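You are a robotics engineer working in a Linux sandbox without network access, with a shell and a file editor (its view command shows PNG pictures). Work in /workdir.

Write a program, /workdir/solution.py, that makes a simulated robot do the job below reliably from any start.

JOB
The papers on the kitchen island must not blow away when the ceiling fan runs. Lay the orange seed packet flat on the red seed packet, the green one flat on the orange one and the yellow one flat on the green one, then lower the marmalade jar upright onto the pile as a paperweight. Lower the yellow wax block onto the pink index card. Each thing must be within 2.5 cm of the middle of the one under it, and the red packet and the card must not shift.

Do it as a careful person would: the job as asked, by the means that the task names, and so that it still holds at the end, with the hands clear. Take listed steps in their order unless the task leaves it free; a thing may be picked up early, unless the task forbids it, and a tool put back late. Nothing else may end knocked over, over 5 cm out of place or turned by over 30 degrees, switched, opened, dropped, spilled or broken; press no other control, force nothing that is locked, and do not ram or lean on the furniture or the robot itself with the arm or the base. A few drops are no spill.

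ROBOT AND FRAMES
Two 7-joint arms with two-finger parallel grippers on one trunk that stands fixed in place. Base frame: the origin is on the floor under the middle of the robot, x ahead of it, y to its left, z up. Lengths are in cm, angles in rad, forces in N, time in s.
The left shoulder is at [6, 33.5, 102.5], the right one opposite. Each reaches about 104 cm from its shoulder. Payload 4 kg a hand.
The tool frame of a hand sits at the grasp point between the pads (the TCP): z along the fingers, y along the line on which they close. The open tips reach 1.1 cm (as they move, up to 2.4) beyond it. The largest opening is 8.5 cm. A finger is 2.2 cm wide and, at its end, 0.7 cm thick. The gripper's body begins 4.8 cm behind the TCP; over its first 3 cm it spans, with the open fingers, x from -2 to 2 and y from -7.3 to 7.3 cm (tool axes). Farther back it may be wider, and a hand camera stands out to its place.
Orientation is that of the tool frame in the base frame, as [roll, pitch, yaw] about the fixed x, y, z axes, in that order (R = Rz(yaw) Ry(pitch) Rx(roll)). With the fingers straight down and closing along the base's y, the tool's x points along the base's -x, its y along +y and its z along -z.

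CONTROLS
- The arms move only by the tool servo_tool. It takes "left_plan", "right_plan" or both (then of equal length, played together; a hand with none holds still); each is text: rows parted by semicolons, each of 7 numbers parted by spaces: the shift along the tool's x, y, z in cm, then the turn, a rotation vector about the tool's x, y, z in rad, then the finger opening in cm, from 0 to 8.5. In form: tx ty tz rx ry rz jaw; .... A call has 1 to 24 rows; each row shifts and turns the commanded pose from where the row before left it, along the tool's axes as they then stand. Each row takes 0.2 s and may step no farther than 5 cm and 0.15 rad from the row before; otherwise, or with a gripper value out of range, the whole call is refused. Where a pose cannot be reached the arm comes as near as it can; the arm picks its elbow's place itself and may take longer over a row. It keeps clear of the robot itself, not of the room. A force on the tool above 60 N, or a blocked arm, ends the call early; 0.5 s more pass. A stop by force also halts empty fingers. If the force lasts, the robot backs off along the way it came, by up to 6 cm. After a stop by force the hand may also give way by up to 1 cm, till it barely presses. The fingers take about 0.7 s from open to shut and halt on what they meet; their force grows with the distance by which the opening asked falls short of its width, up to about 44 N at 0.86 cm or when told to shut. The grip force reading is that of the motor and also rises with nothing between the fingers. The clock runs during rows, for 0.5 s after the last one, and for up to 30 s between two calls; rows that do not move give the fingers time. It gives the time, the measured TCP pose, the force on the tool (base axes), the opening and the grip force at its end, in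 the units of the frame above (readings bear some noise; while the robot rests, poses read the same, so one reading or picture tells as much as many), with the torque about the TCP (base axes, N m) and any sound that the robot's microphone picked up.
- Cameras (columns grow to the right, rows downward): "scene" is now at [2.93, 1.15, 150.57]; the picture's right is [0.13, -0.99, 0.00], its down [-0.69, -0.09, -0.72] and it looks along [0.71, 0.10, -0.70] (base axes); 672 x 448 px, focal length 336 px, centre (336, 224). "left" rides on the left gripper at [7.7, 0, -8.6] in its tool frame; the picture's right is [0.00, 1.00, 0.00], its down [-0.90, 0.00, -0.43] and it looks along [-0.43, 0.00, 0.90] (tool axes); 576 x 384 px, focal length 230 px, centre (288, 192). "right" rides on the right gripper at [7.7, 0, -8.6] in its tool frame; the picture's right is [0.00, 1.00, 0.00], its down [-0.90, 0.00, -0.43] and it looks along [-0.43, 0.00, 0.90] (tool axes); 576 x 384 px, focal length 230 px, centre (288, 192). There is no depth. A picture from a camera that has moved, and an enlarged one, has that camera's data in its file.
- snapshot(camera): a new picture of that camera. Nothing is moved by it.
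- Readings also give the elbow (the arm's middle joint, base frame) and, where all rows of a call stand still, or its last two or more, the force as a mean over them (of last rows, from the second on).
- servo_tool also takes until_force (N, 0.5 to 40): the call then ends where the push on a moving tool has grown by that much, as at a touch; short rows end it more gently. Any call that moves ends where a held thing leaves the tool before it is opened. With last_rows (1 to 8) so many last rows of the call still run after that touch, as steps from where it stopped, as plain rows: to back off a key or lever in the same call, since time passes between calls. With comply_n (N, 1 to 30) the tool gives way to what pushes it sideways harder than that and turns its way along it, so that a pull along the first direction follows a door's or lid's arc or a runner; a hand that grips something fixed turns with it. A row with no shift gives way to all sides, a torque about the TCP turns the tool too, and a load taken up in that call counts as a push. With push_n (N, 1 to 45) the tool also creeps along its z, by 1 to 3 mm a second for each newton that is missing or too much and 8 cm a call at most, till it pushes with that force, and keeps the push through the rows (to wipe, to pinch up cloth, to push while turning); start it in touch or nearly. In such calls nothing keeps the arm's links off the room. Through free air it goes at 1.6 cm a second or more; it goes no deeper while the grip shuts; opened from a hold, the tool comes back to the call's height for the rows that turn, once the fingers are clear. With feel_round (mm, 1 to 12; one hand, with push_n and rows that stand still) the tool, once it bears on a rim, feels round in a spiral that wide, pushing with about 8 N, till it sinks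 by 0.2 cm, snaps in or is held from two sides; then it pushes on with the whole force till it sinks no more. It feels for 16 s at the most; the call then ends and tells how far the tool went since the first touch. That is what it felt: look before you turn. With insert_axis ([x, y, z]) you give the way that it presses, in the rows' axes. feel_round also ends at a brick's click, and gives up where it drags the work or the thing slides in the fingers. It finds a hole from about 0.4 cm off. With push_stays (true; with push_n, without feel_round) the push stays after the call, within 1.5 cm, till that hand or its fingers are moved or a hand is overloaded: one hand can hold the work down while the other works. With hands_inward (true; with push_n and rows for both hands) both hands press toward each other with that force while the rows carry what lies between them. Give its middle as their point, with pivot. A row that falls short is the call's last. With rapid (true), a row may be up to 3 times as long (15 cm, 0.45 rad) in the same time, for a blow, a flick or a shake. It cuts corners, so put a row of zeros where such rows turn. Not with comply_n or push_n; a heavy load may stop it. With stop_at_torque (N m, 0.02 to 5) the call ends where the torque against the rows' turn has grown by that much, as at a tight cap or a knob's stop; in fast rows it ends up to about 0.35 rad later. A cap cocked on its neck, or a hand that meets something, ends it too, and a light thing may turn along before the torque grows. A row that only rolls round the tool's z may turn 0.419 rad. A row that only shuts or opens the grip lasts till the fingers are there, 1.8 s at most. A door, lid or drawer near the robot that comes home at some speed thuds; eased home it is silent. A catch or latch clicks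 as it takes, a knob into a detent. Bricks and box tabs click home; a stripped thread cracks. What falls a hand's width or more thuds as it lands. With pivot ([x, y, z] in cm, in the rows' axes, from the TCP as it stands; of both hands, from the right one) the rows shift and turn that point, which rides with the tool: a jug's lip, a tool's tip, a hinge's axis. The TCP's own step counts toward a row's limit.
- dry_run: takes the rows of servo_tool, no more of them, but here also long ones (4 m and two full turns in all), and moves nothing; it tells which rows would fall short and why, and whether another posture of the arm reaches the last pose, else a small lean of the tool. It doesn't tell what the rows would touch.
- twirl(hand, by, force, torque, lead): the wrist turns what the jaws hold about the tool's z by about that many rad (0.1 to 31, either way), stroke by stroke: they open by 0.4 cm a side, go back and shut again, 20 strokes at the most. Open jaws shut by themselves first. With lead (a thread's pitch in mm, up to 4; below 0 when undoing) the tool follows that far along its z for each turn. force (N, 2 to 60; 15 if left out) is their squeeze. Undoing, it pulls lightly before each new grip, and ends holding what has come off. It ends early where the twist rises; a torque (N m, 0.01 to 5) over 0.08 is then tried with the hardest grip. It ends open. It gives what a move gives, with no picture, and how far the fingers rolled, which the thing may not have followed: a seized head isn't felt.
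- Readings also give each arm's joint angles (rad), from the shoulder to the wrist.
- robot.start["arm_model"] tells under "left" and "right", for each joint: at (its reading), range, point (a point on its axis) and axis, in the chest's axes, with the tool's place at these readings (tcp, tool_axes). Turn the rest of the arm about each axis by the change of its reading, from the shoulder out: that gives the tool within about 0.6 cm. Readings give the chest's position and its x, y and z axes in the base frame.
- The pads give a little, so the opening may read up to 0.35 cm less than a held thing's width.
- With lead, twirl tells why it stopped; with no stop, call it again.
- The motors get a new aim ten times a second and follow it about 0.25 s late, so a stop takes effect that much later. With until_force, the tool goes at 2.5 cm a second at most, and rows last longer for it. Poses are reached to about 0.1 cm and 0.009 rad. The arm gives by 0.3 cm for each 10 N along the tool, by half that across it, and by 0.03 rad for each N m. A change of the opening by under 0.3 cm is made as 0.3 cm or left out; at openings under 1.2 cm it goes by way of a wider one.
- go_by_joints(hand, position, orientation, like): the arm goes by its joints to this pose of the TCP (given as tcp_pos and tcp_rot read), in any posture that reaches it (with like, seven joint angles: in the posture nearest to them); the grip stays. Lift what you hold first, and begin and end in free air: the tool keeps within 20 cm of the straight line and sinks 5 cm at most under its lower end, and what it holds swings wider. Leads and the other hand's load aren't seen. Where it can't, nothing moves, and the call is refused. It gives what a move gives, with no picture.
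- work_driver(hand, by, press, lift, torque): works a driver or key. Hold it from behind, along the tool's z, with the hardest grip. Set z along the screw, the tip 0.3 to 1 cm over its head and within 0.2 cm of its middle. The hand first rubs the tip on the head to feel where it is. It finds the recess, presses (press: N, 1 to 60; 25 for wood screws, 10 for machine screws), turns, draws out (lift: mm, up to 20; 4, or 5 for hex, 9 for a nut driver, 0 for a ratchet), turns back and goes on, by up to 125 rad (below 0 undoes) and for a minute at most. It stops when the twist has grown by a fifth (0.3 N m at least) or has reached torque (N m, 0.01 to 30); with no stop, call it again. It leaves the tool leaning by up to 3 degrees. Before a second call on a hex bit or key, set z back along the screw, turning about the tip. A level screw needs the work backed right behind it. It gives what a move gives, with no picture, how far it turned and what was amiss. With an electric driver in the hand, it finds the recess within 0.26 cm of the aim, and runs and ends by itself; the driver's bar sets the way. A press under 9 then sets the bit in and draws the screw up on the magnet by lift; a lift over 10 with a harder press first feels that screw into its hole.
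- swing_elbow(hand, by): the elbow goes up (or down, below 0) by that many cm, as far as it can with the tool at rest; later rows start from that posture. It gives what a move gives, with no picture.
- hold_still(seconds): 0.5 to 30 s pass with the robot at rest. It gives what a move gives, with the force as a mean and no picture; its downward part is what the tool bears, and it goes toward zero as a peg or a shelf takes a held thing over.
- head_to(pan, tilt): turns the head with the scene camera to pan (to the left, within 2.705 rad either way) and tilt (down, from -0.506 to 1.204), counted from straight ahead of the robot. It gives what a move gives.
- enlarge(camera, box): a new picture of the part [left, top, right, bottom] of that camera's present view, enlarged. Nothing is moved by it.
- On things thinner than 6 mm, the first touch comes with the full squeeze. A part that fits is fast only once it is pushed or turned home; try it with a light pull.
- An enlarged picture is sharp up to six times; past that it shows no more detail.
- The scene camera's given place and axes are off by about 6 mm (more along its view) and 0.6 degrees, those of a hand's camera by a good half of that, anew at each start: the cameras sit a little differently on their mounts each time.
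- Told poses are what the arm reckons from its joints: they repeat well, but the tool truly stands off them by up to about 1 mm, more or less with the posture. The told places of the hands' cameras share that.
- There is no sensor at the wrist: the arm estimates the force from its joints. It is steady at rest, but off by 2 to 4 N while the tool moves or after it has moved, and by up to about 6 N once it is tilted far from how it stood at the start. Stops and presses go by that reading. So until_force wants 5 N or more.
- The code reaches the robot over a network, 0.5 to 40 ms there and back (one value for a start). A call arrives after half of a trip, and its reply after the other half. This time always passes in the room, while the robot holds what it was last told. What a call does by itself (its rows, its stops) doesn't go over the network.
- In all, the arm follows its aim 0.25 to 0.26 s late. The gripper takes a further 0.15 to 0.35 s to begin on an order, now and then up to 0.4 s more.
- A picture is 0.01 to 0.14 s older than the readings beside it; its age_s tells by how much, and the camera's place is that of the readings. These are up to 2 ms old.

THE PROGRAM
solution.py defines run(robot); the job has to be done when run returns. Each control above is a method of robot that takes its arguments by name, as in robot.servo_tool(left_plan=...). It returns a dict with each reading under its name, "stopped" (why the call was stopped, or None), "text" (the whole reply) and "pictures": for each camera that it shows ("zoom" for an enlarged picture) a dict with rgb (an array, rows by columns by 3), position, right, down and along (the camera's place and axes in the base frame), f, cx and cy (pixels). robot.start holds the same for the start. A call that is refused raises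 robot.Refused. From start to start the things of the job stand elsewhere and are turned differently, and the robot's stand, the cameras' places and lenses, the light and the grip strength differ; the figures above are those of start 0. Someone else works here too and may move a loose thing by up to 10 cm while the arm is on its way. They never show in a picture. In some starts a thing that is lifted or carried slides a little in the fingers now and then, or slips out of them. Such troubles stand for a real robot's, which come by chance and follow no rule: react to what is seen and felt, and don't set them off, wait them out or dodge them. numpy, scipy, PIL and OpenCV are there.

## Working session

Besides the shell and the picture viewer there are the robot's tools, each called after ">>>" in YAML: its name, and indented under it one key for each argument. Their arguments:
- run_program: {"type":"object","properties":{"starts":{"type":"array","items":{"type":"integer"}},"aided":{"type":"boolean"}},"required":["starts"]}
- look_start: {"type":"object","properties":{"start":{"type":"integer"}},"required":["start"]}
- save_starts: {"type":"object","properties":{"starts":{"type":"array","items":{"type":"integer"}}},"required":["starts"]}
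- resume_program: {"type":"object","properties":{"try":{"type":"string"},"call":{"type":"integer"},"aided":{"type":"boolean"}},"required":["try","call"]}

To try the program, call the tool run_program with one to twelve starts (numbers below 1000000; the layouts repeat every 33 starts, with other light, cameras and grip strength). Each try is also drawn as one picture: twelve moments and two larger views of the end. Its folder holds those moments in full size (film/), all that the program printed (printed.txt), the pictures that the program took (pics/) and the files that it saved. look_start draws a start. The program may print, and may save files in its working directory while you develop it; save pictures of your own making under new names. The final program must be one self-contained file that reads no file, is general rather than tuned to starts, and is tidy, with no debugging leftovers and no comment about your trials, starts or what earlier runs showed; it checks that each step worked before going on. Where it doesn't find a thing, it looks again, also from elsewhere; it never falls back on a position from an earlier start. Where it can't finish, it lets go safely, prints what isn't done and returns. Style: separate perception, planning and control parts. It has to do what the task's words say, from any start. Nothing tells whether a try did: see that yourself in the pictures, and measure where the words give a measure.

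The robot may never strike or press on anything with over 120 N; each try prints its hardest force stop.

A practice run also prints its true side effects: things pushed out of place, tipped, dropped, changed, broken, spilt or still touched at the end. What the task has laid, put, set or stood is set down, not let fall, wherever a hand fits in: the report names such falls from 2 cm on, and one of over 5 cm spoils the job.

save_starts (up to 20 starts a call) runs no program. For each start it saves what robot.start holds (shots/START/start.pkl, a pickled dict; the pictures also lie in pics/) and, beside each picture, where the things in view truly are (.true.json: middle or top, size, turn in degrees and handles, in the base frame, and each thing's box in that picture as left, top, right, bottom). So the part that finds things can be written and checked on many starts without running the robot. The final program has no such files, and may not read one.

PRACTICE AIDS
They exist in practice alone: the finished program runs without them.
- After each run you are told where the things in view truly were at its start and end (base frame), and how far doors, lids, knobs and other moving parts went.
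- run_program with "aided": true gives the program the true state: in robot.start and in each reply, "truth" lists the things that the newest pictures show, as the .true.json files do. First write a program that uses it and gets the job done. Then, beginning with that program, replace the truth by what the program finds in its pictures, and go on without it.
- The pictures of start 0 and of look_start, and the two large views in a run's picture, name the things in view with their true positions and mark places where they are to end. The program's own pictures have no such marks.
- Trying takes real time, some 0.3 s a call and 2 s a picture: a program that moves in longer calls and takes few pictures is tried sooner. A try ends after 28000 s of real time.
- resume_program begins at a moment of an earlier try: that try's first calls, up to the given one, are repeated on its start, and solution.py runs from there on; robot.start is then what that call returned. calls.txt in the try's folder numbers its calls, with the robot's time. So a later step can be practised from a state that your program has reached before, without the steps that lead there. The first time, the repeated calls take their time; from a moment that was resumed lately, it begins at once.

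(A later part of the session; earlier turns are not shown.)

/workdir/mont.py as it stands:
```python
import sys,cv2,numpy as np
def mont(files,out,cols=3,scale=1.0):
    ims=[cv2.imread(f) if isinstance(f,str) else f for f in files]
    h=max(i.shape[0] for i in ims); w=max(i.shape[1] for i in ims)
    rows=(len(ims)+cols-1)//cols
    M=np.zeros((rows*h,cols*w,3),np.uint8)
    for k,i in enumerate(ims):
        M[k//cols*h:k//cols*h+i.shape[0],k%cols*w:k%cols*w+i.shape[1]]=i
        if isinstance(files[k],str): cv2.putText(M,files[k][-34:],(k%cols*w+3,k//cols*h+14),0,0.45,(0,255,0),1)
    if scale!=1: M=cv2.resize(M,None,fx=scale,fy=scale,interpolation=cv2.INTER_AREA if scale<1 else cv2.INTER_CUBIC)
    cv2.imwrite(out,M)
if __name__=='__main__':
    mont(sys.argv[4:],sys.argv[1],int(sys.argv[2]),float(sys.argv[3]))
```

View /workdir/tmp/a.png

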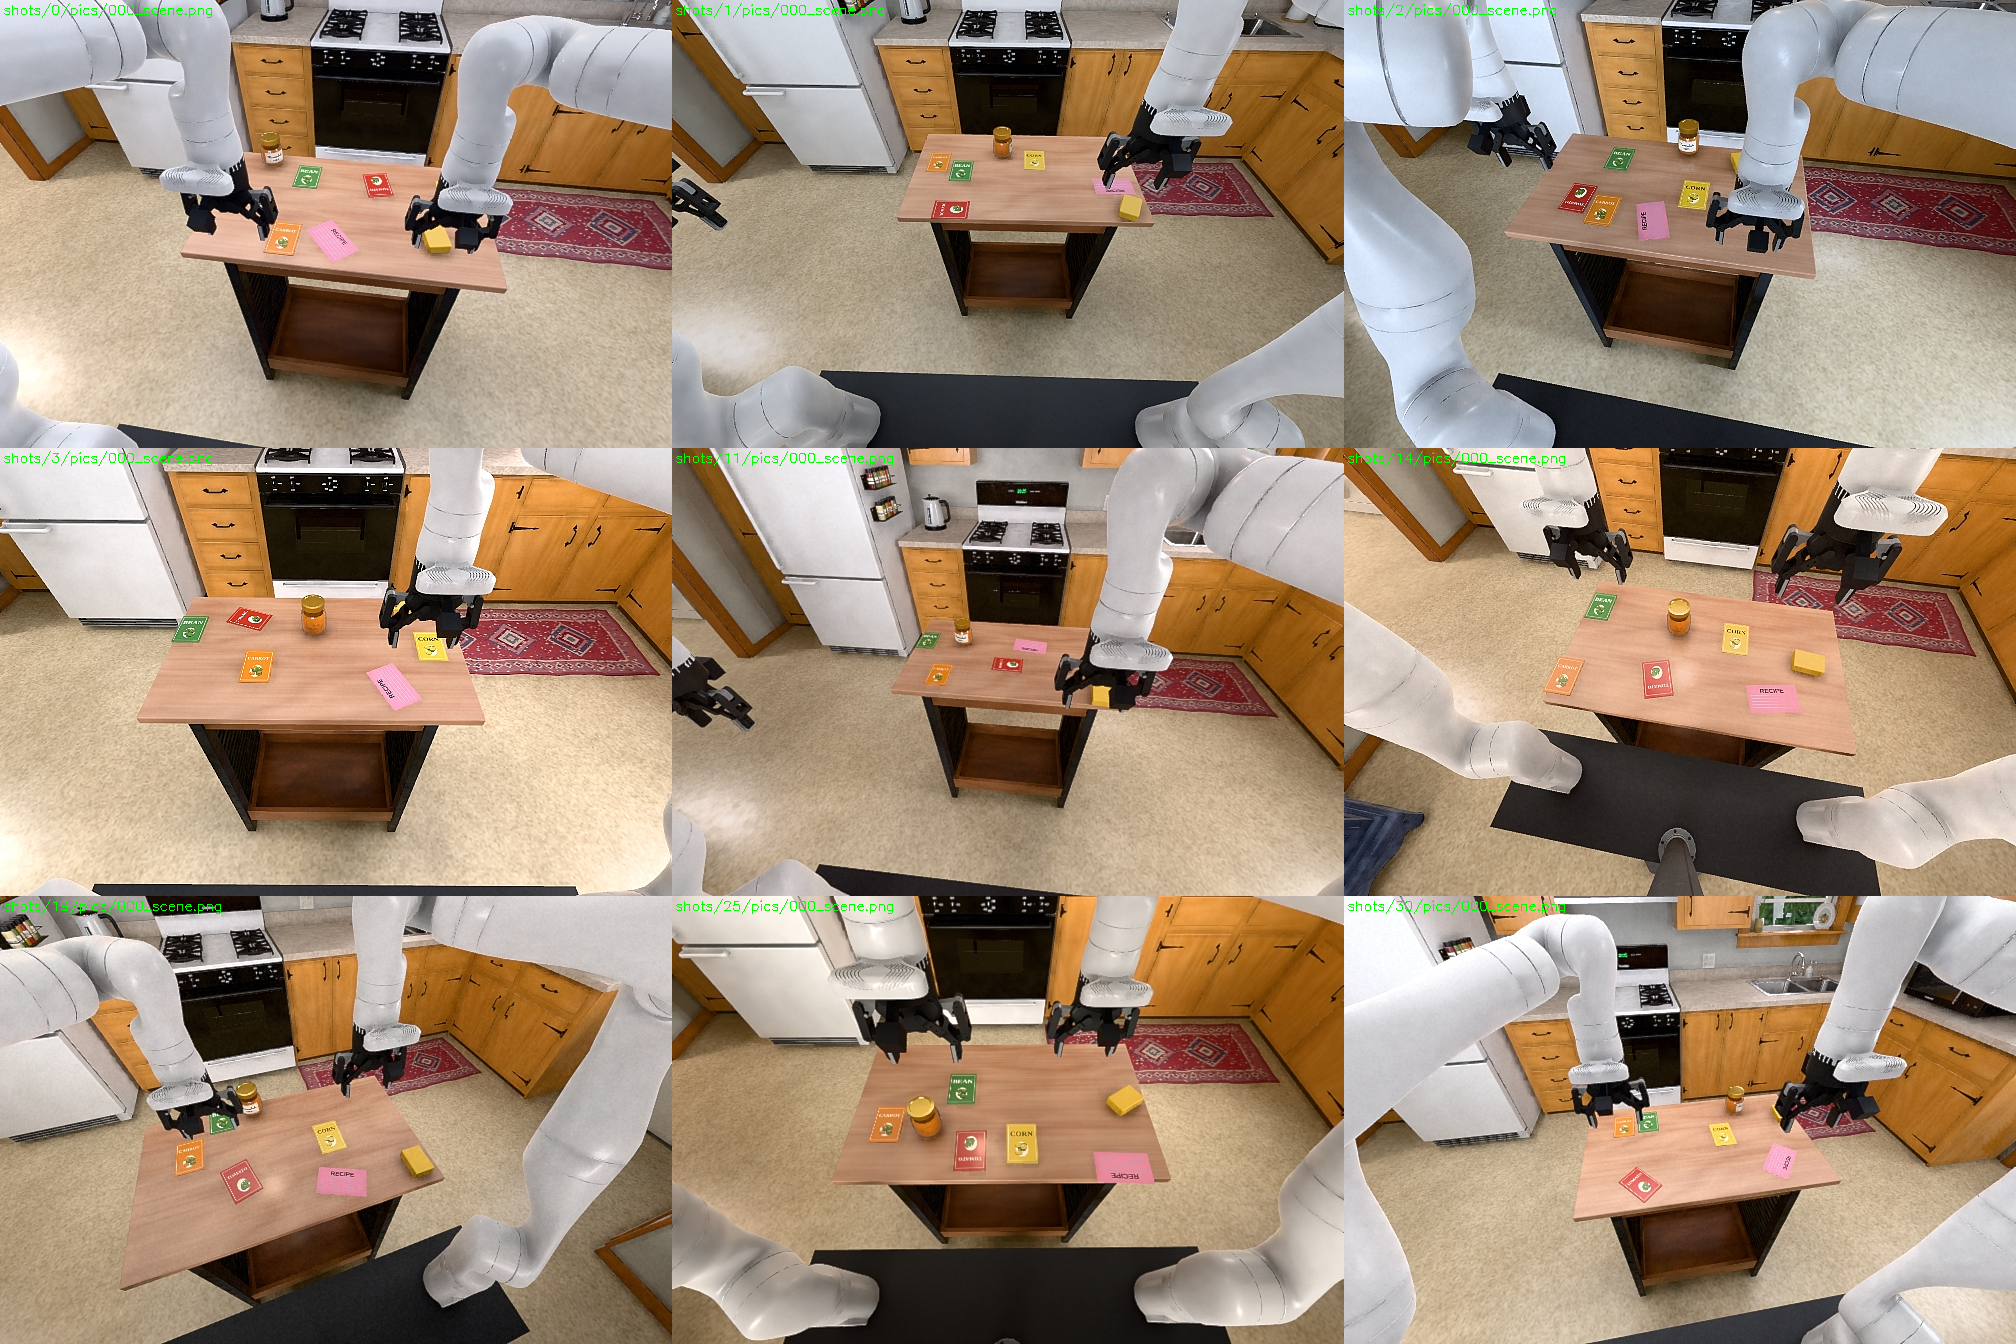

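View /workdir/tmp/b.png

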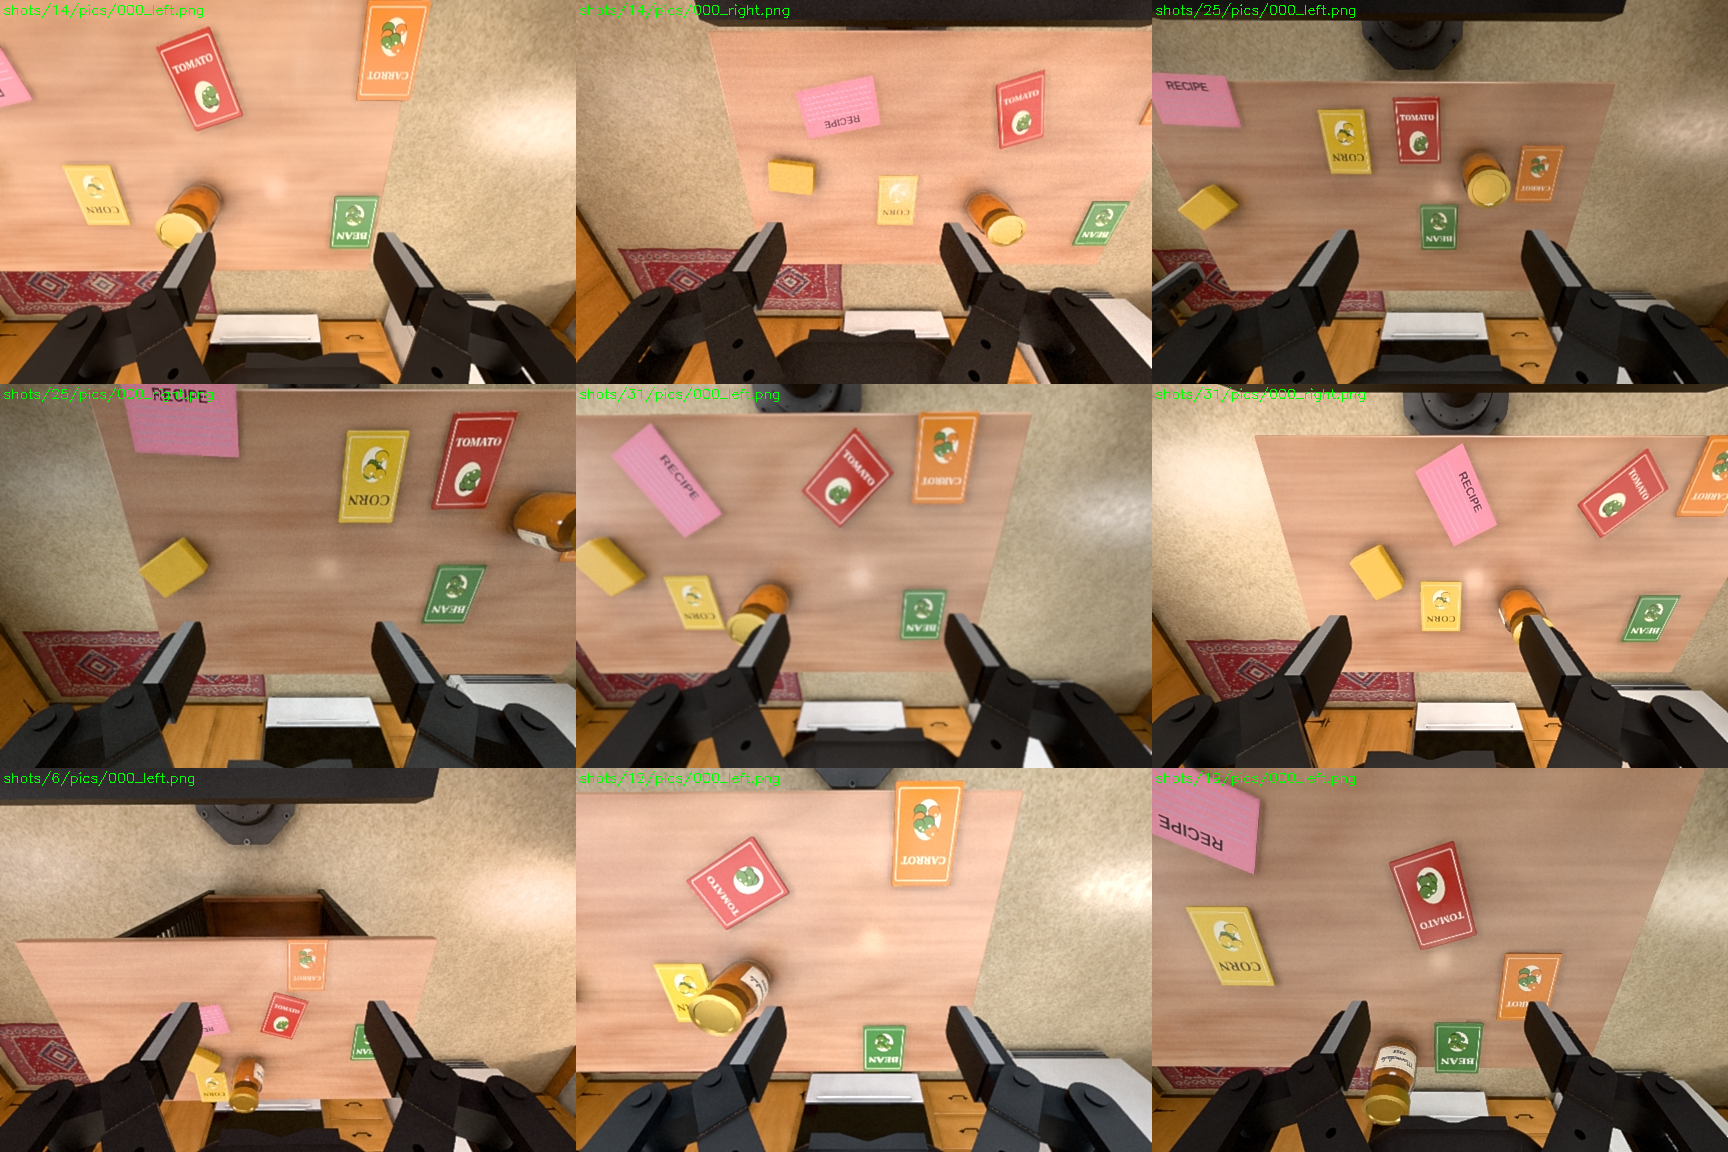

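```bash
cd /workdir; cat > explib.py <<'E'
import numpy as np, time, pickle
from scipy.spatial.transform import Rotation as Ro
np.set_printoptions(precision=3,suppress=True,linewidth=160)
def tool_R(head,tilt,flip=False):
    """head: horizontal direction in which the fingers lean; camera on that side unless flip"""
    h=np.array([np.cos(head),np.sin(head),0.]); up=np.array([0,0,1.])
    z=np.sin(tilt)*h-np.cos(tilt)*up; x=np.cos(tilt)*h+np.sin(tilt)*up
    if flip: x=-x
    return np.column_stack([x,np.cross(z,x),z])
class A:
    def __init__(s,robot,side):
        s.r=robot; s.side=side; s.last=robot.start; s.jaw=8.5
    @property
    def p(s): return np.array(s.last[s.side+'_tcp_pos'])
    @property
    def R(s): return Ro.from_euler('xyz',s.last[s.side+'_tcp_rot']).as_matrix()
    def show(s,tag):
        l=s.last; k=s.side
        print(tag,'t',l['time_s'],'p',l[k+'_tcp_pos'],'rot',l[k+'_tcp_rot'],'F',l[k+'_ft_force'],'w',l[k+'_width'],'g',l[k+'_grip_force'],'q',l[k+'_joint angles'],'stop',l['stopped'])
    def rows(s,p,R,jaw,step=4.5,rs=0.14):
        p0,R0=s.p,s.R
        rv=Ro.from_matrix(R0.T@R).as_rotvec()
        n=int(max(1,np.ceil(np.linalg.norm(p-p0)/step),np.ceil(np.linalg.norm(rv)/rs)))
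        out=[];Rk=R0
        for i in range(n):
            out.append(list(Rk.T@(p-p0)/n)+list(rv/n)+[jaw]); Rk=Rk@Ro.from_rotvec(rv/n).as_matrix()
        return out
    def send(s,rows,**kw):
        for i in range(0,len(rows),24):
            txt='; '.join(' '.join('%.4f'%v for v in r) for r in rows[i:i+24])
            s.last=s.r.servo_tool(**{s.side+'_plan':txt},**kw)
            if s.last['stopped']: break
        return s.last
    def go(s,p,R=None,jaw=None,step=4.5,still=0,**kw):
        if jaw is not None: s.jaw=jaw
        R=s.R if R is None else R
        return s.send(s.rows(np.array(p,float),R,s.jaw,step)+[[0]*6+[s.jaw]]*still,**kw)
    def grip(s,jaw,n=4,**kw):
        s.jaw=jaw
        return s.send([[0]*6+[jaw]]*n,**kw)
    def roll(s,a):
        n=int(np.ceil(abs(a)/0.4)); return s.send([[0,0,0,0,0,a/n,s.jaw]]*n)
E
cat explib.py > solution.py; cat >> solution.py <<'E'
def run(robot):
    L=A(robot,'left'); Rr=A(robot,'right')
    t=time.time()
    L.roll(-np.pi); L.show('rolled'); print(time.time()-t); print(L.last['text']); print(L.last.keys(), L.last['pictures'].keys())
    d=robot.dry_run(left_plan='60 0 10 0 0 0 8.5; 0 0 0 0 0.5 0 8.5'); print(d)
    d=robot.dry_run(left_plan='10 0 10 0 0 0 8.5'); print(d)
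    R=tool_R(0,0)
    L.go([70,15,95],R); L.show('hover')
    for jaw in (8.5,8.0,7.5,7.0,5.0,0.0):
        L.go([70,15,91.2 if jaw<6 else 90.4],R,jaw=jaw,still=4); L.show('above %.1f'%jaw)
        L.go([70,15,88],R,step=0.1,until_force=6); L.show('touch %.1f'%jaw)
        L.last=robot.hold_still(seconds=0.5); L.show('   still')
    print(L.last['text'])
    L.go([70,15,95],R,jaw=8.5)
    L.go([58,21.4,93],R,still=2); L.show('over')
    robot.snapshot(camera='left')
    L.go([58,21.4,88],R,step=0.2,jaw=8.2,until_force=6); L.show('touch')
    L.grip(7.0,6); L.show('grip')
    L.go(L.p+[0,0,4],R,step=1); L.show('lift')
    print(L.last.get('truth'))
    robot.snapshot(camera='left')
    s=robot.snapshot(camera='scene')
    z=robot.enlarge(camera='scene',box=[200,100,400,280]); print({k:(v if k!='rgb' else v.shape) for k,v in z['pictures']['zoom'].items()})
    L.go(L.p+[0,0,-3.8],R,step=1); L.show('down')
    L.grip(8.5); L.show('open')
    L.go(L.p+[0,0,8],R); L.show('up')
E
```

```text
(no output)
```

>>> run_program:
  starts: [0]
  aided: true

```text
start 0: the program ran to its end; ended at 58 s after 34 calls; force stops 0; side effects: none; picture: runs/003_start0/film.png
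truly, at the start (base frame, cm): carrot seed packet middle [58.0, 21.4, 88.2], turned -90.0 degrees; tomato seed packet middle [82.9, -1.1, 88.2], turned 104.0 degrees; bean seed packet middle [84.0, 20.3, 88.2], turned -90.0 degrees; corn seed packet middle [81.6, -22.1, 88.2], turned -90.0 degrees; marmalade jar middle [90.0, 32.8, 92.7], turned -55.0 degrees; beeswax block middle [62.2, -16.3, 89.3], turned -168.0 degrees; batch card middle [58.9, 9.2, 88.1], turned -140.0 degrees
truly, at the end (base frame, cm): carrot seed packet middle [58.0, 21.4, 88.2], turned -90.0 degrees; tomato seed packet middle [82.9, -1.1, 88.2], turned 104.0 degrees; bean seed packet middle [84.0, 20.3, 88.2], turned -90.0 degrees; corn seed packet middle [81.6, -22.1, 88.2], turned -90.0 degrees; beeswax block middle [62.2, -16.3, 89.3], turned -168.0 degrees; batch card middle [58.9, 9.2, 88.1], turned -140.0 degrees
 tilt: [0.134, 0.773]
over t 45.2 p [57.95, 21.4, 93.03] rot [-3.138, 0.004, -0.002] F [4.0, -1.1, -0.4] w 8.51 g 0.1 q [0.771, 0.813, 1.084, 1.388, -0.712, 1.361, 0.323] stop None
touch t 50.4 p [58.03, 21.43, 89.16] rot [3.142, 0.002, -0.002] F [2.1, 1.1, 3.0] w 8.25 g 0.1 q [0.764, 0.859, 1.058, 1.445, -0.757, 1.281, 0.361] stop stopped in row 23 (left hand): the force on the tool changed by as much as was asked; the commanded pose now lies on the row's line, as far along as the tool got
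grip t 52.5 p [58.04, 21.45, 89.47] rot [3.142, -0.002, -0.002] F [2.5, -1.8, 5.2] w 7.49 g 17.1 q [0.766, 0.853, 1.059, 1.443, -0.756, 1.283, 0.36] stop None
lift t 53.8 p [57.97, 21.43, 93.28] rot [3.142, 0.004, 0.005] F [1.1, -0.7, 0.4] w 7.49 g 16.9 q [0.764, 0.806, 1.075, 1.382, -0.705, 1.365, 0.312] stop None
[{'name': 'carrot seed packet', 'centre': [57.9, 21.4, 92.0], 'size': [7.5, 11.0, 0.4], 'yaw': -90.0, 'tilt': 0, 'foot_top_z': [91.8, 92.2]}, {'name': 'tomato seed packet', 'centre': [82.9, -1.1, 88.2], 'size': [7.5, 11.0, 0.4], 'yaw': 104.0, 'tilt': 0, 'foot_top_z': [88.0, 88.4]}, {'name': 'bean seed packet', 'centre': [84.0, 20.3, 88.2], 'size': [7.5, 11.0, 0.4], 'yaw': -90.0, 'tilt': 0, 'foot_top_z': [88.0, 88.4]}, {'name': 'corn seed packet', 'centre': [81.6, -22.1, 88.2], 'size': [7.5, 11.0, 0.4], 'yaw': -90.0, 'tilt': 0, 'foot_top_z': [88.0, 88.4]}, {'name': 'marmalade jar', 'centre': [90.0, 32.8, 92.7], 'size': [6.8, 6.5, 9.5], 'yaw': -55.0, 'tilt': 0, 'foot_top_z': [88.0, 97.5]}, {'name': 'beeswax block', 'centre': [62.2, -16.3, 89.3], 'size': [8.0, 5.6, 2.6], 'yaw': -168.0, 'tilt': 0, 'foot_top_z': [88.0, 90.6]}, {'name': 'batch card', 'centre': [58.9, 9.2, 88.1], 'size': [12.7, 7.6, 0.2], 'yaw': -140.0, 'tilt': 0, 'foot_top_z': [88.0, 88.2]}]
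{'position': array([  2.93,   1.15, 150.57]), 'right': array([ 0.133, -0.991,  0.   ]), 'down': array([-0.693, -0.093, -0.715]), 'along': array([ 0.709,  0.095, -0.699]), 'f': 835.2, 'cx': 425.6, 'cy': 308.6, 'age_s': 0.027, 'rgb': (448, 672, 3)}
down t 55.3 p [58.01, 21.44, 89.47] rot [-3.141, -0.006, -0.004] F [3.5, -0.1, 3.4] w 7.49 g 17.5 q [0.768, 0.848, 1.056, 1.45, -0.752, 1.276, 0.361] stop None
open t 57.0 p [58.0, 21.44, 89.39] rot [-3.141, -0.004, -0.004] F [2.4, -1.1, 2.1] w 8.51 g 0.0 q [0.766, 0.85, 1.054, 1.45, -0.752, 1.274, 0.361] stop None
up t 57.9 p [58.03, 21.42, 97.42] rot [3.14, -0.002, 0.005] F [2.6, -0.6, -0.1] w 8.51 g 0.0 q [0.768, 0.766, 1.108, 1.312, -0.677, 1.454, 0.286] stop None
```

```bash
cd /workdir; cut -c1-330 runs/003_start0/printed.txt | head -90; ls runs/003_start0 runs/003_start0/pics; cat runs/003_start0/calls.txt | cut -c1-150
```

```text
rolled t 3.4 p [39.94, 22.73, 109.24] rot [3.14, -0.003, 0.005] F [1.6, -0.1, 1.5] w 8.51 g 0.0 q [1.466, 0.318, 1.573, 1.635, -0.319, 1.508, 0.122] stop None
1.8704447746276855
time_s: 3.4
left_tcp_pos: [39.94, 22.73, 109.24]
left_tcp_rot: [3.14, -0.003, 0.005]
left_ft_force: [1.6, -0.1, 1.5]
left_ft_torque: [0.09, 0.38, -0.14]
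left_width: 8.51
left_grip_force: 0.0
left_joint angles: [1.466, 0.318, 1.573, 1.635, -0.319, 1.508, 0.122]
left_elbow: [8.61, 19.41, 142.18]
right_tcp_pos: [44.17, -12.81, 106.58]
right_tcp_rot: [3.141, 0.0, 3.141]
right_ft_force: [0.0, -0.2, -0.1]
right_ft_torque: [0.03, 0.02, -0.03]
right_width: 8.51
right_grip_force: 0.1
right_joint angles: [-0.007, 0.379, -0.728, 1.424, 0.251, 1.433, 2.421]
right_elbow: [21.2, -33.8, 141.7]
left joints allow a turn about the tool's z of: [3.142, -3.84]
chest position: [0.0, 0.0, 102.49]
chest axes: [[1.0, 0.0, 0.0], [0.0, 1.0, 0.0], [0.0, 0.0, 1.0]]
head pan, tilt: [0.134, 0.773]
dict_keys(['stopped', 'text', 'time_s', 'left_tcp_pos', 'left_tcp_rot', 'left_ft_force', 'left_ft_torque', 'left_width', 'left_grip_force', 'left_joint angles', 'left_elbow', 'right_tcp_pos', 'right_tcp_rot', 'right_ft_force', 'right_ft_torque', 'right_width', 'right_grip_force', 'right_joint angles', 'right_elbow', "left joints
{'stopped': None, 'text': 'left hand would fall short: row 1, 2 (row 1: joint 4, 6 at its end (1 is at the shoulder); short by 29.1 cm and 0.0 rad; no clear posture reaches the last pose from here)', 'left hand would fall short': 'row 1, 2 (row 1: joint 4, 6 at its end (1 is at the shoulder); short by 29.1 cm and 0.0 rad; no cle
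{'stopped': None, 'text': 'every row is in reach', 'every row is in reach': '', 'truth': [{'name': 'carrot seed packet', 'centre': [58.0, 21.4, 88.2], 'size': [7.5, 11.0, 0.4], 'yaw': -90.0, 'tilt': 0, 'foot_top_z': [88.0, 88.4]}, {'name': 'tomato seed packet', 'centre': [82.9, -1.1, 88.2], 'size': [7.5, 11.0, 0.4], 'yaw': 104.0
hover t 5.8 p [69.89, 14.86, 94.87] rot [-3.14, 0.004, -0.002] F [1.5, -0.9, -0.1] w 8.51 g 0.0 q [0.515, 1.072, 1.021, 0.604, -0.855, 1.709, -0.002] stop None
above 8.5 t 7.4 p [69.97, 15.05, 90.36] rot [-3.142, 0.0, -0.002] F [2.4, -0.2, 0.7] w 8.51 g 0.2 q [0.56, 1.108, 1.049, 0.735, -0.888, 1.602, 0.061] stop None
touch 8.5 t 11.2 p [70.04, 15.07, 89.04] rot [-3.142, 0.0, -0.002] F [2.4, 0.3, 3.8] w 8.51 g 0.2 q [0.564, 1.119, 1.04, 0.756, -0.888, 1.576, 0.07] stop stopped in row 16 (left hand): the force on the tool changed by as much as was asked; the commanded pose now lies on the row's line, as far along as the tool got
   still t 12.2 p [70.05, 15.08, 89.05] rot [-3.142, 0.0, -0.002] F [2.4, 0.3, 3.4] w 8.51 g 0.3 q [0.564, 1.119, 1.04, 0.756, -0.888, 1.574, 0.07] stop None
above 8.0 t 13.8 p [70.02, 14.96, 90.37] rot [-3.142, 0.0, -0.002] F [0.4, 0.2, 0.8] w 8.05 g 0.0 q [0.557, 1.107, 1.038, 0.73, -0.88, 1.602, 0.056] stop None
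touch 8.0 t 17.3 p [69.99, 14.98, 89.26] rot [-3.142, 0.0, 0.007] F [2.0, -1.2, 2.7] w 8.05 g 0.4 q [0.564, 1.115, 1.031, 0.752, -0.878, 1.576, 0.056] stop stopped in row 15 (left hand): the force on the tool changed by as much as was asked; the commanded pose now lies on the row's line, as far along as the tool got
   still t 18.4 p [70.0, 15.0, 89.26] rot [-3.142, 0.0, 0.009] F [2.2, -1.1, 2.3] w 8.05 g 0.9 q [0.564, 1.115, 1.031, 0.754, -0.88, 1.576, 0.056] stop None
above 7.5 t 19.9 p [69.99, 14.99, 90.37] rot [3.141, 0.0, -0.002] F [1.7, -0.7, -0.3] w 7.52 g 0.1 q [0.557, 1.103, 1.028, 0.731, -0.871, 1.599, 0.054] stop None
touch 7.5 t 23.0 p [69.95, 15.01, 89.41] rot [3.141, 0.0, -0.002] F [2.4, 0.1, 3.5] w 7.56 g 0.2 q [0.562, 1.11, 1.021, 0.752, -0.869, 1.576, 0.061] stop stopped in row 13 (left hand): the force on the tool changed by as much as was asked; the commanded pose now lies on the row's line, as far along as the tool got
   still t 24.0 p [69.97, 15.02, 89.42] rot [3.141, 0.0, 0.0] F [2.8, 0.3, 3.1] w 7.52 g 0.1 q [0.562, 1.11, 1.021, 0.752, -0.869, 1.576, 0.061] stop None
above 7.0 t 25.6 p [70.03, 15.0, 90.39] rot [3.141, 0.0, 0.0] F [2.7, 0.8, -0.9] w 6.93 g 0.1 q [0.553, 1.103, 1.019, 0.728, -0.864, 1.597, 0.051] stop None
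touch 7.0 t 28.6 p [70.0, 14.99, 89.6] rot [3.141, 0.0, 0.0] F [2.4, -0.5, 1.8] w 6.96 g 0.1 q [0.557, 1.108, 1.014, 0.745, -0.862, 1.58, 0.056] stop stopped in row 12 (left hand): the force on the tool changed by as much as was asked; the commanded pose now lies on the row's line, as far along as the tool got
   still t 29.6 p [70.01, 15.0, 89.6] rot [3.141, 0.0, 0.0] F [2.7, -0.5, 1.3] w 6.96 g 0.5 q [0.557, 1.108, 1.014, 0.745, -0.862, 1.578, 0.056] stop None
above 5.0 t 31.1 p [70.0, 14.95, 91.24] rot [-3.14, 0.0, -0.002] F [2.4, -0.5, 1.1] w 5.05 g 0.0 q [0.546, 1.094, 1.011, 0.707, -0.852, 1.614, 0.04] stop None
touch 5.0 t 35.1 p [69.99, 14.99, 90.04] rot [3.141, 0.002, -0.002] F [2.4, -0.4, 1.7] w 5.05 g 0.1 q [0.552, 1.101, 1.002, 0.733, -0.85, 1.587, 0.049] stop stopped in row 17 (left hand): the force on the tool changed by as much as was asked; the commanded pose now lies on the row's line, as far along as the tool got
   still t 36.1 p [70.01, 15.0, 90.04] rot [3.141, 0.0, -0.002] F [2.9, -0.5, 1.1] w 5.05 g 0.6 q [0.552, 1.101, 1.004, 0.733, -0.85, 1.587, 0.049] stop None
above 0.0 t 37.6 p [70.02, 14.97, 91.22] rot [3.141, -0.001, -0.002] F [2.2, -0.1, 0.1] w 0.0 g 35.8 q [0.545, 1.091, 1.002, 0.712, -0.843, 1.607, 0.038] stop None
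touch 0.0 t 41.0 p [69.98, 14.95, 90.36] rot [3.141, 0.0, -0.002] F [1.2, -0.2, 1.8] w 0.0 g 34.3 q [0.55, 1.096, 0.995, 0.731, -0.841, 1.588, 0.045] stop stopped in row 14 (left hand): the force on the tool changed by as much as was asked; the commanded pose now lies on the row's line, as far along as the tool got
   still t 42.0 p [69.99, 14.96, 90.36] rot [-3.142, 0.0, 0.007] F [2.1, -0.3, 2.2] w 0.0 g 35.7 q [0.55, 1.096, 0.995, 0.731, -0.841, 1.587, 0.037] stop None
time_s: 42.0
left_tcp_pos: [69.99, 14.96, 90.36]
left_tcp_rot: [-3.142, 0.0, 0.007]
left_ft_force: [2.1, -0.3, 2.2]
left_mean force: [1.91, -0.21, 1.85]
left_ft_torque: [0.09, 0.34, -0.13]
left_width: 0.0
left_grip_force: 35.7
left_joint angles: [0.55, 1.096, 0.995, 0.731, -0.841, 1.587, 0.037]
left_elbow: [38.49, 14.0, 121.3]
right_tcp_pos: [44.17, -12.8, 106.59]
right_tcp_rot: [3.141, 0.0, 3.141]
right_ft_force: [0.4, 1.5, 0.9]
right_mean force: [0.41, 1.51, 0.96]
right_ft_torque: [-0.11, -0.02, -0.24]
right_width: 8.51
right_grip_force: 0.1
right_joint angles: [-0.007, 0.379, -0.728, 1.424, 0.251, 1.433, 2.421]
right_elbow: [21.19, -33.8, 141.69]
chest position: [0.0, 0.0, 102.49]
chest axes: [[1.0, 0.0, 0.0], [0.0, 1.0, 0.0], [0.0, 0.0, 1.0]]
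head pan, tilt: [0.134, 0.773]
over t 45.2 p [57.95, 21.4, 93.03] rot [-3.138, 0.004, -0.002] F [4.0, -1.1, -0.4] w 8.51 g 0.1 q [0.771, 0.813, 1.084, 1.388, -0.712, 1.361, 0.323] stop None
touch t 50.4 p [58.03, 21.43, 89.16] rot [3.142, 0.002, -0.002] F [2.1, 1.1, 3.0] w 8.25 g 0.1 q [0.764, 0.859, 1.058, 1.445, -0.757, 1.281, 0.361] stop stopped in row 23 (left hand): the force on the tool changed by as much as was asked; the commanded pose now lies on the row's line, as far along as the tool got
grip t 52.5 p [58.04, 21.45, 89.47] rot [3.142, -0.002, -0.002] F [2.5, -1.8, 5.2] w 7.49 g 17.1 q [0.766, 0.853, 1.059, 1.443, -0.756, 1.283, 0.36] stop None
lift t 53.8 p [57.97, 21.43, 93.28] rot [3.142, 0.004, 0.005] F [1.1, -0.7, 0.4] w 7.49 g 16.9 q [0.764, 0.806, 1.075, 1.382, -0.705, 1.365, 0.312] stop None
[{'name': 'carrot seed packet', 'centre': [57.9, 21.4, 92.0], 'size': [7.5, 11.0, 0.4], 'yaw': -90.0, 'tilt': 0, 'foot_top_z': [91.8, 92.2]}, {'name': 'tomato seed packet', 'centre': [82.9, -1.1, 88.2], 'size': [7.5, 11.0, 0.4], 'yaw': 104.0, 'tilt': 0, 'foot_top_z': [88.0, 88.4]}, {'name': 'bean seed packet', 'centre': [84.0, 2
{'position': array([  2.93,   1.15, 150.57]), 'right': array([ 0.133, -0.991,  0.   ]), 'down': array([-0.693, -0.093, -0.715]), 'along': array([ 0.709,  0.095, -0.699]), 'f': 835.2, 'cx': 425.6, 'cy': 308.6, 'age_s': 0.027, 'rgb': (448, 672, 3)}
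down t 55.3 p [58.01, 21.44, 89.47] rot [-3.141, -0.006, -0.004] F [3.5, -0.1, 3.4] w 7.49 g 17.5 q [0.768, 0.848, 1.056, 1.45, -0.752, 1.276, 0.361] stop None
open t 57.0 p [58.0, 21.44, 89.39] rot [-3.141, -0.004, -0.004] F [2.4, -1.1, 2.1] w 8.51 g 0.0 q [0.766, 0.85, 1.054, 1.45, -0.752, 1.274, 0.361] stop None
up t 57.9 p [58.03, 21.42, 97.42] rot [3.14, -0.002, 0.005] F [2.6, -0.6, -0.1] w 8.51 g 0.0 q [0.768, 0.766, 1.108, 1.312, -0.677, 1.454, 0.286] stop None
runs/003_start0:
calls.txt
film
film.png
pics
printed.txt
solution.py

runs/003_start0/pics:
000_left.json
000_left.png
000_right.json
000_right.png
000_scene.json
000_scene.png
032_left.json
032_left.png
037_left.json
037_left.png
038_scene.json
038_scene.png
039_zoom.json
039_zoom.png
1 3.4 s servo_tool
2 3.4 s dry_run
3 3.4 s dry_run
4 5.8 s servo_tool
5 7.4 s servo_tool
6 11.2 s servo_tool
7 12.2 s hold_still
8 13.8 s servo_tool
9 17.3 s servo_tool
10 18.4 s hold_still
11 19.9 s servo_tool
12 23.0 s servo_tool
13 24.0 s hold_still
14 25.6 s servo_tool
15 28.6 s servo_tool
16 29.6 s hold_still
17 31.1 s servo_tool
18 35.1 s servo_tool
19 36.1 s hold_still
20 37.6 s servo_tool
21 41.0 s servo_tool
22 42.0 s hold_still
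23 43.5 s servo_tool
24 45.2 s servo_tool
25 45.3 s snapshot
26 50.4 s servo_tool
27 52.5 s servo_tool
28 53.8 s servo_tool
29 53.9 s snapshot
30 53.9 s snapshot
31 53.9 s enlarge
32 55.3 s servo_tool
33 57.0 s servo_tool
34 57.9 s servo_tool
```

View /workdir/runs/003_start0/film.png

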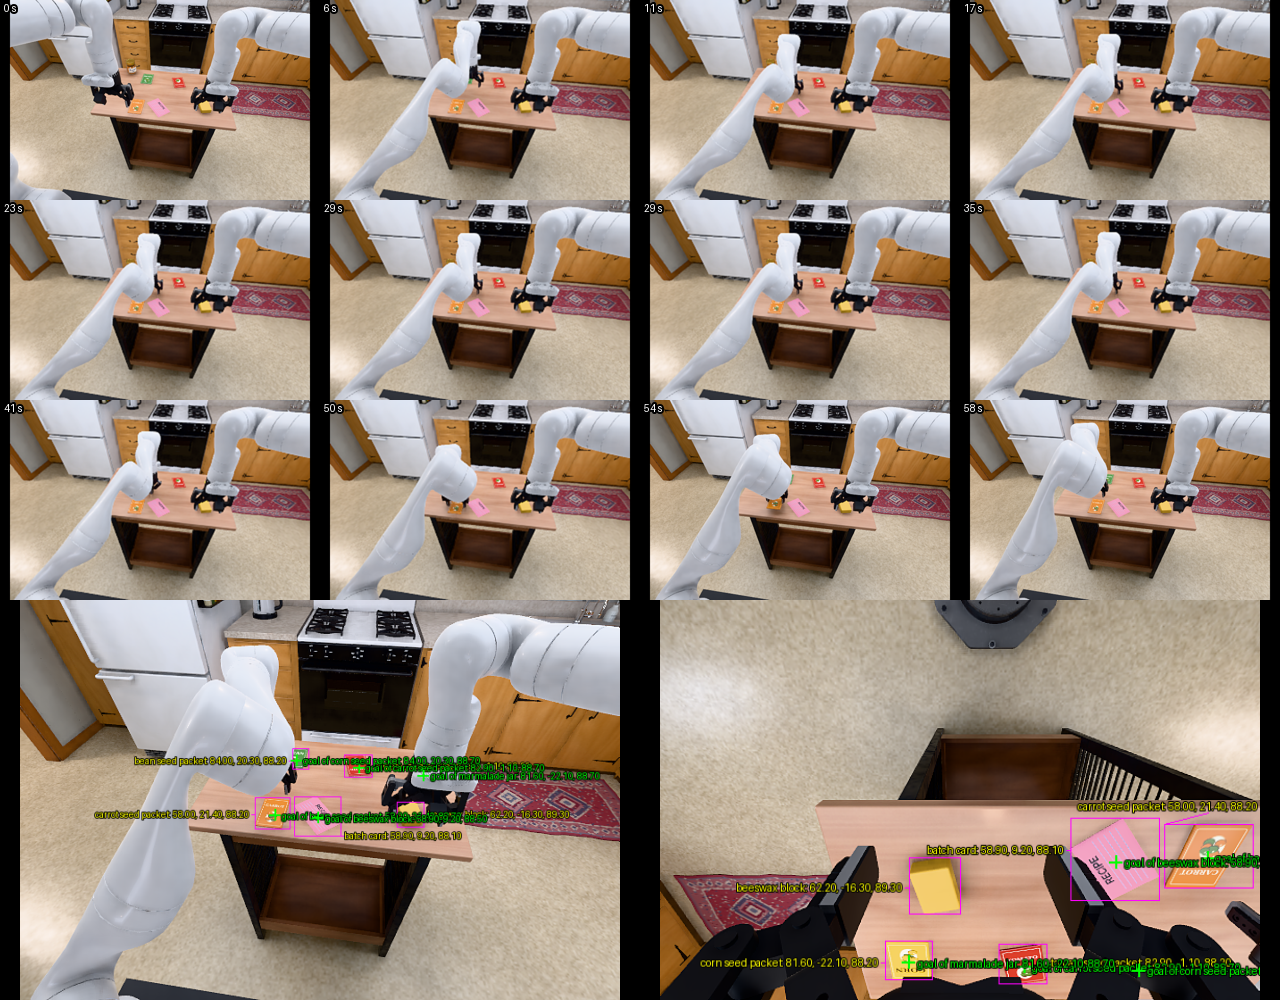

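```bash
cd /workdir; python3 mont.py tmp/a.png 2 1.4 runs/003_start0/pics/{032_left,037_left,038_scene,039_zoom}.png; sed -n 22,24p runs/003_start0/printed.txt | cut -c1-900
```

```text
chest axes: [[1.0, 0.0, 0.0], [0.0, 1.0, 0.0], [0.0, 0.0, 1.0]]
head pan, tilt: [0.134, 0.773]
dict_keys(['stopped', 'text', 'time_s', 'left_tcp_pos', 'left_tcp_rot', 'left_ft_force', 'left_ft_torque', 'left_width', 'left_grip_force', 'left_joint angles', 'left_elbow', 'right_tcp_pos', 'right_tcp_rot', 'right_ft_force', 'right_ft_torque', 'right_width', 'right_grip_force', 'right_joint angles', 'right_elbow', "left joints allow a turn about the tool's z of", 'chest position', 'chest axes', 'head pan, tilt', 'truth', 'pictures']) dict_keys([])
```

View /workdir/tmp/a.png

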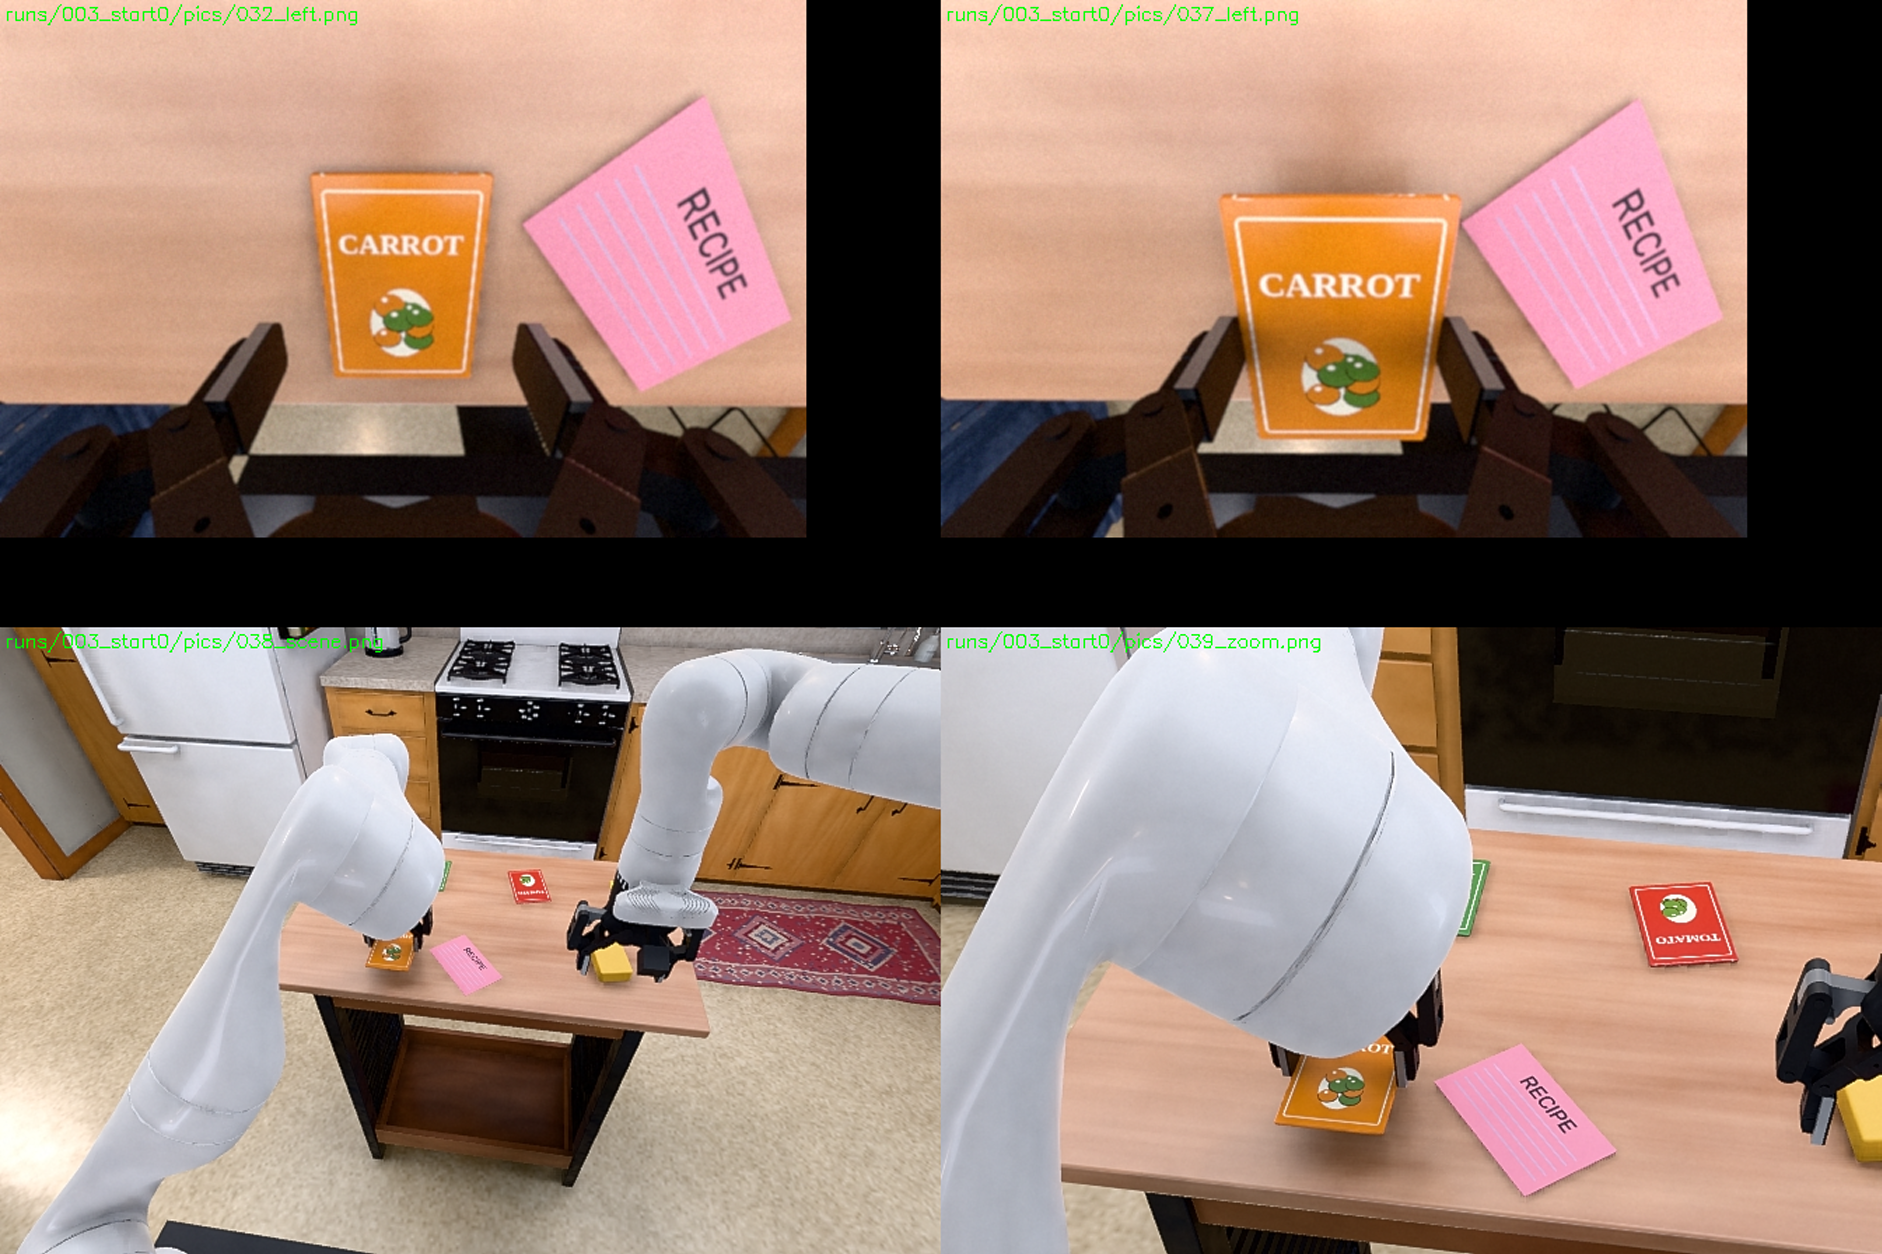

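```bash
cd /workdir; cat >> explib.py <<'E'
def like(side,p,R):
    s=1 if side=='left' else -1
    w=np.array(p)-30.95*R[:,2]-[6,33.5*s,102.5]
    az=np.arctan2(w[1],w[0]); d=min(np.linalg.norm(w),73); a,b=42.07,31.43
    q4=np.arccos((d*d-a*a-b*b)/(2*a*b)); q2=np.arctan2(np.hypot(w[0],w[1]),w[2])-np.arctan2(b*np.sin(q4),a+b*np.cos(q4))
    lean=np.arctan2(R[0,2]*np.cos(az)+R[1,2]*np.sin(az),-R[2,2])
    head=np.arctan2(R[0,1],-R[1,1])
    return [float(v) for v in (-s*az,q2,0,q4,0,np.pi-lean-q2-q4,s*((az-head+np.pi)%(2*np.pi)-np.pi))]
def joints(a,p,R):
    lk=like(a.side,p,R)
    a.last=a.r.go_by_joints(hand=a.side,position=[float(v) for v in p],orientation=[float(v) for v in Ro.from_matrix(R).as_euler('xyz')],like=lk)
    print('like',np.array(lk)); a.show('joints')
def tr(a,name):
    for t in a.last['truth']:
        if name in t['name']: print('   TRUE',t['name'],t['centre'],t['yaw'],t['tilt'],t['foot_top_z'])
def proj(pic,p):
    d=np.array(p)-pic['position']; z=d@pic['along']
    return np.array([pic['cx']+pic['f']*(d@pic['right'])/z,pic['cy']+pic['f']*(d@pic['down'])/z])
def zoom(robot,pic,cam,p,w):
    u,v=proj(pic,p); return robot.enlarge(camera=cam,box=[int(u-w),int(v-w*2/3),int(u+w),int(v+w*2/3)])
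E
cat explib.py > solution.py; cat >> solution.py <<'E'
def run(robot):
    L=A(robot,'left'); Rr=A(robot,'right')
    joints(L,[24,66,112],tool_R(1.0,0)); joints(Rr,[24,-66,112],tool_R(-1.0,0))
    pic=robot.snapshot(camera='scene')['pictures']['scene']
    zoom(robot,pic,'scene',[70,3,88],170)
    zoom(robot,pic,'scene',[90,32.8,93],50)
    c=pic['position']+52*pic['along']+[0,-5,0]
    z=pic['right']; 
    for x in (-pic['down'],pic['along']):
        R=np.column_stack([x,np.cross(z,x),z]); R=Ro.from_matrix(R).as_matrix()
        L.last=robot.go_by_joints(hand='left',position=[float(v) for v in c],orientation=[float(v) for v in Ro.from_matrix(R).as_euler('xyz')]); L.show('side')
        zoom(robot,pic,'scene',c-10*z,110)
    L.grip(7.5); zoom(robot,pic,'scene',c-10*z,110)
    L.grip(8.5)
    R=tool_R(0,np.radians(30))
    joints(L,[76,20.3,106],R); robot.snapshot(camera='left')
    L.go([83.6,20.3,92.5],R,still=2); L.show('over'); robot.snapshot(camera='left')
    L.go([83.6,20.3,90.5],R,still=1)
    L.go([83.6,20.3,88],R,step=0.15,until_force=6); L.show('touch')
    L.grip(6.0,6); L.show('grip'); robot.snapshot(camera='left')
    L.go(L.p+[0,0,3],R,step=1); L.show('lift'); L.last=robot.snapshot(camera='left'); tr(L,'bean')
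    L.go([72,20,L.p[2]],R,step=4); L.show('carry'); L.last=robot.snapshot(camera='left'); tr(L,'bean')
    L.go(L.p+[0,0,-4],R,step=0.15,until_force=6); L.show('down')
    L.grip(8.5); L.show('open')
    L.go(L.p+[0,0,3],R,jaw=8.5); L.last=robot.snapshot(camera='left'); tr(L,'bean')
    L.grip(4.0)
    L.go([71.5,20,88],R,step=0.15,until_force=6); L.show('press')
    L.go(L.p+[0,3,-0.1],R,step=0.5); L.show('drag'); L.last=robot.snapshot(camera='left'); tr(L,'bean')
    L.go(L.p+[3,0,-0.1],R,step=0.5); L.show('drag'); L.last=robot.snapshot(camera='left'); tr(L,'bean')
    L.go(L.p+[0,0,14],R); L.grip(8.5)
    R=tool_R(0,np.radians(35))
    L.go([80,32.8,106],R); L.show('jarlook'); robot.snapshot(camera='left')
    L.go([90,32.8,101],R); L.show('jarover'); robot.snapshot(camera='left')
    L.go([90,32.8,94.8],R,step=1,until_force=10); L.show('jardown'); robot.snapshot(camera='left')
    L.grip(0,6); L.show('jargrip')
    L.go(L.p+[0,0,3],R,step=1,still=3); L.show('lift'); L.last=robot.snapshot(camera='left'); tr(L,'jar')
    L.go([78,10,L.p[2]],R,step=3,still=3); L.show('carry'); L.last=robot.snapshot(camera='left'); tr(L,'jar')
    zoom(robot,pic,'scene',L.p,60)
    L.go(L.p+[0,0,-4],R,step=0.15,until_force=6); L.show('down')
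    L.grip(8.5); L.go(L.p+[0,0,10],R); L.last=robot.snapshot(camera='left'); tr(L,'jar')
E
```

```text
(no output)
```

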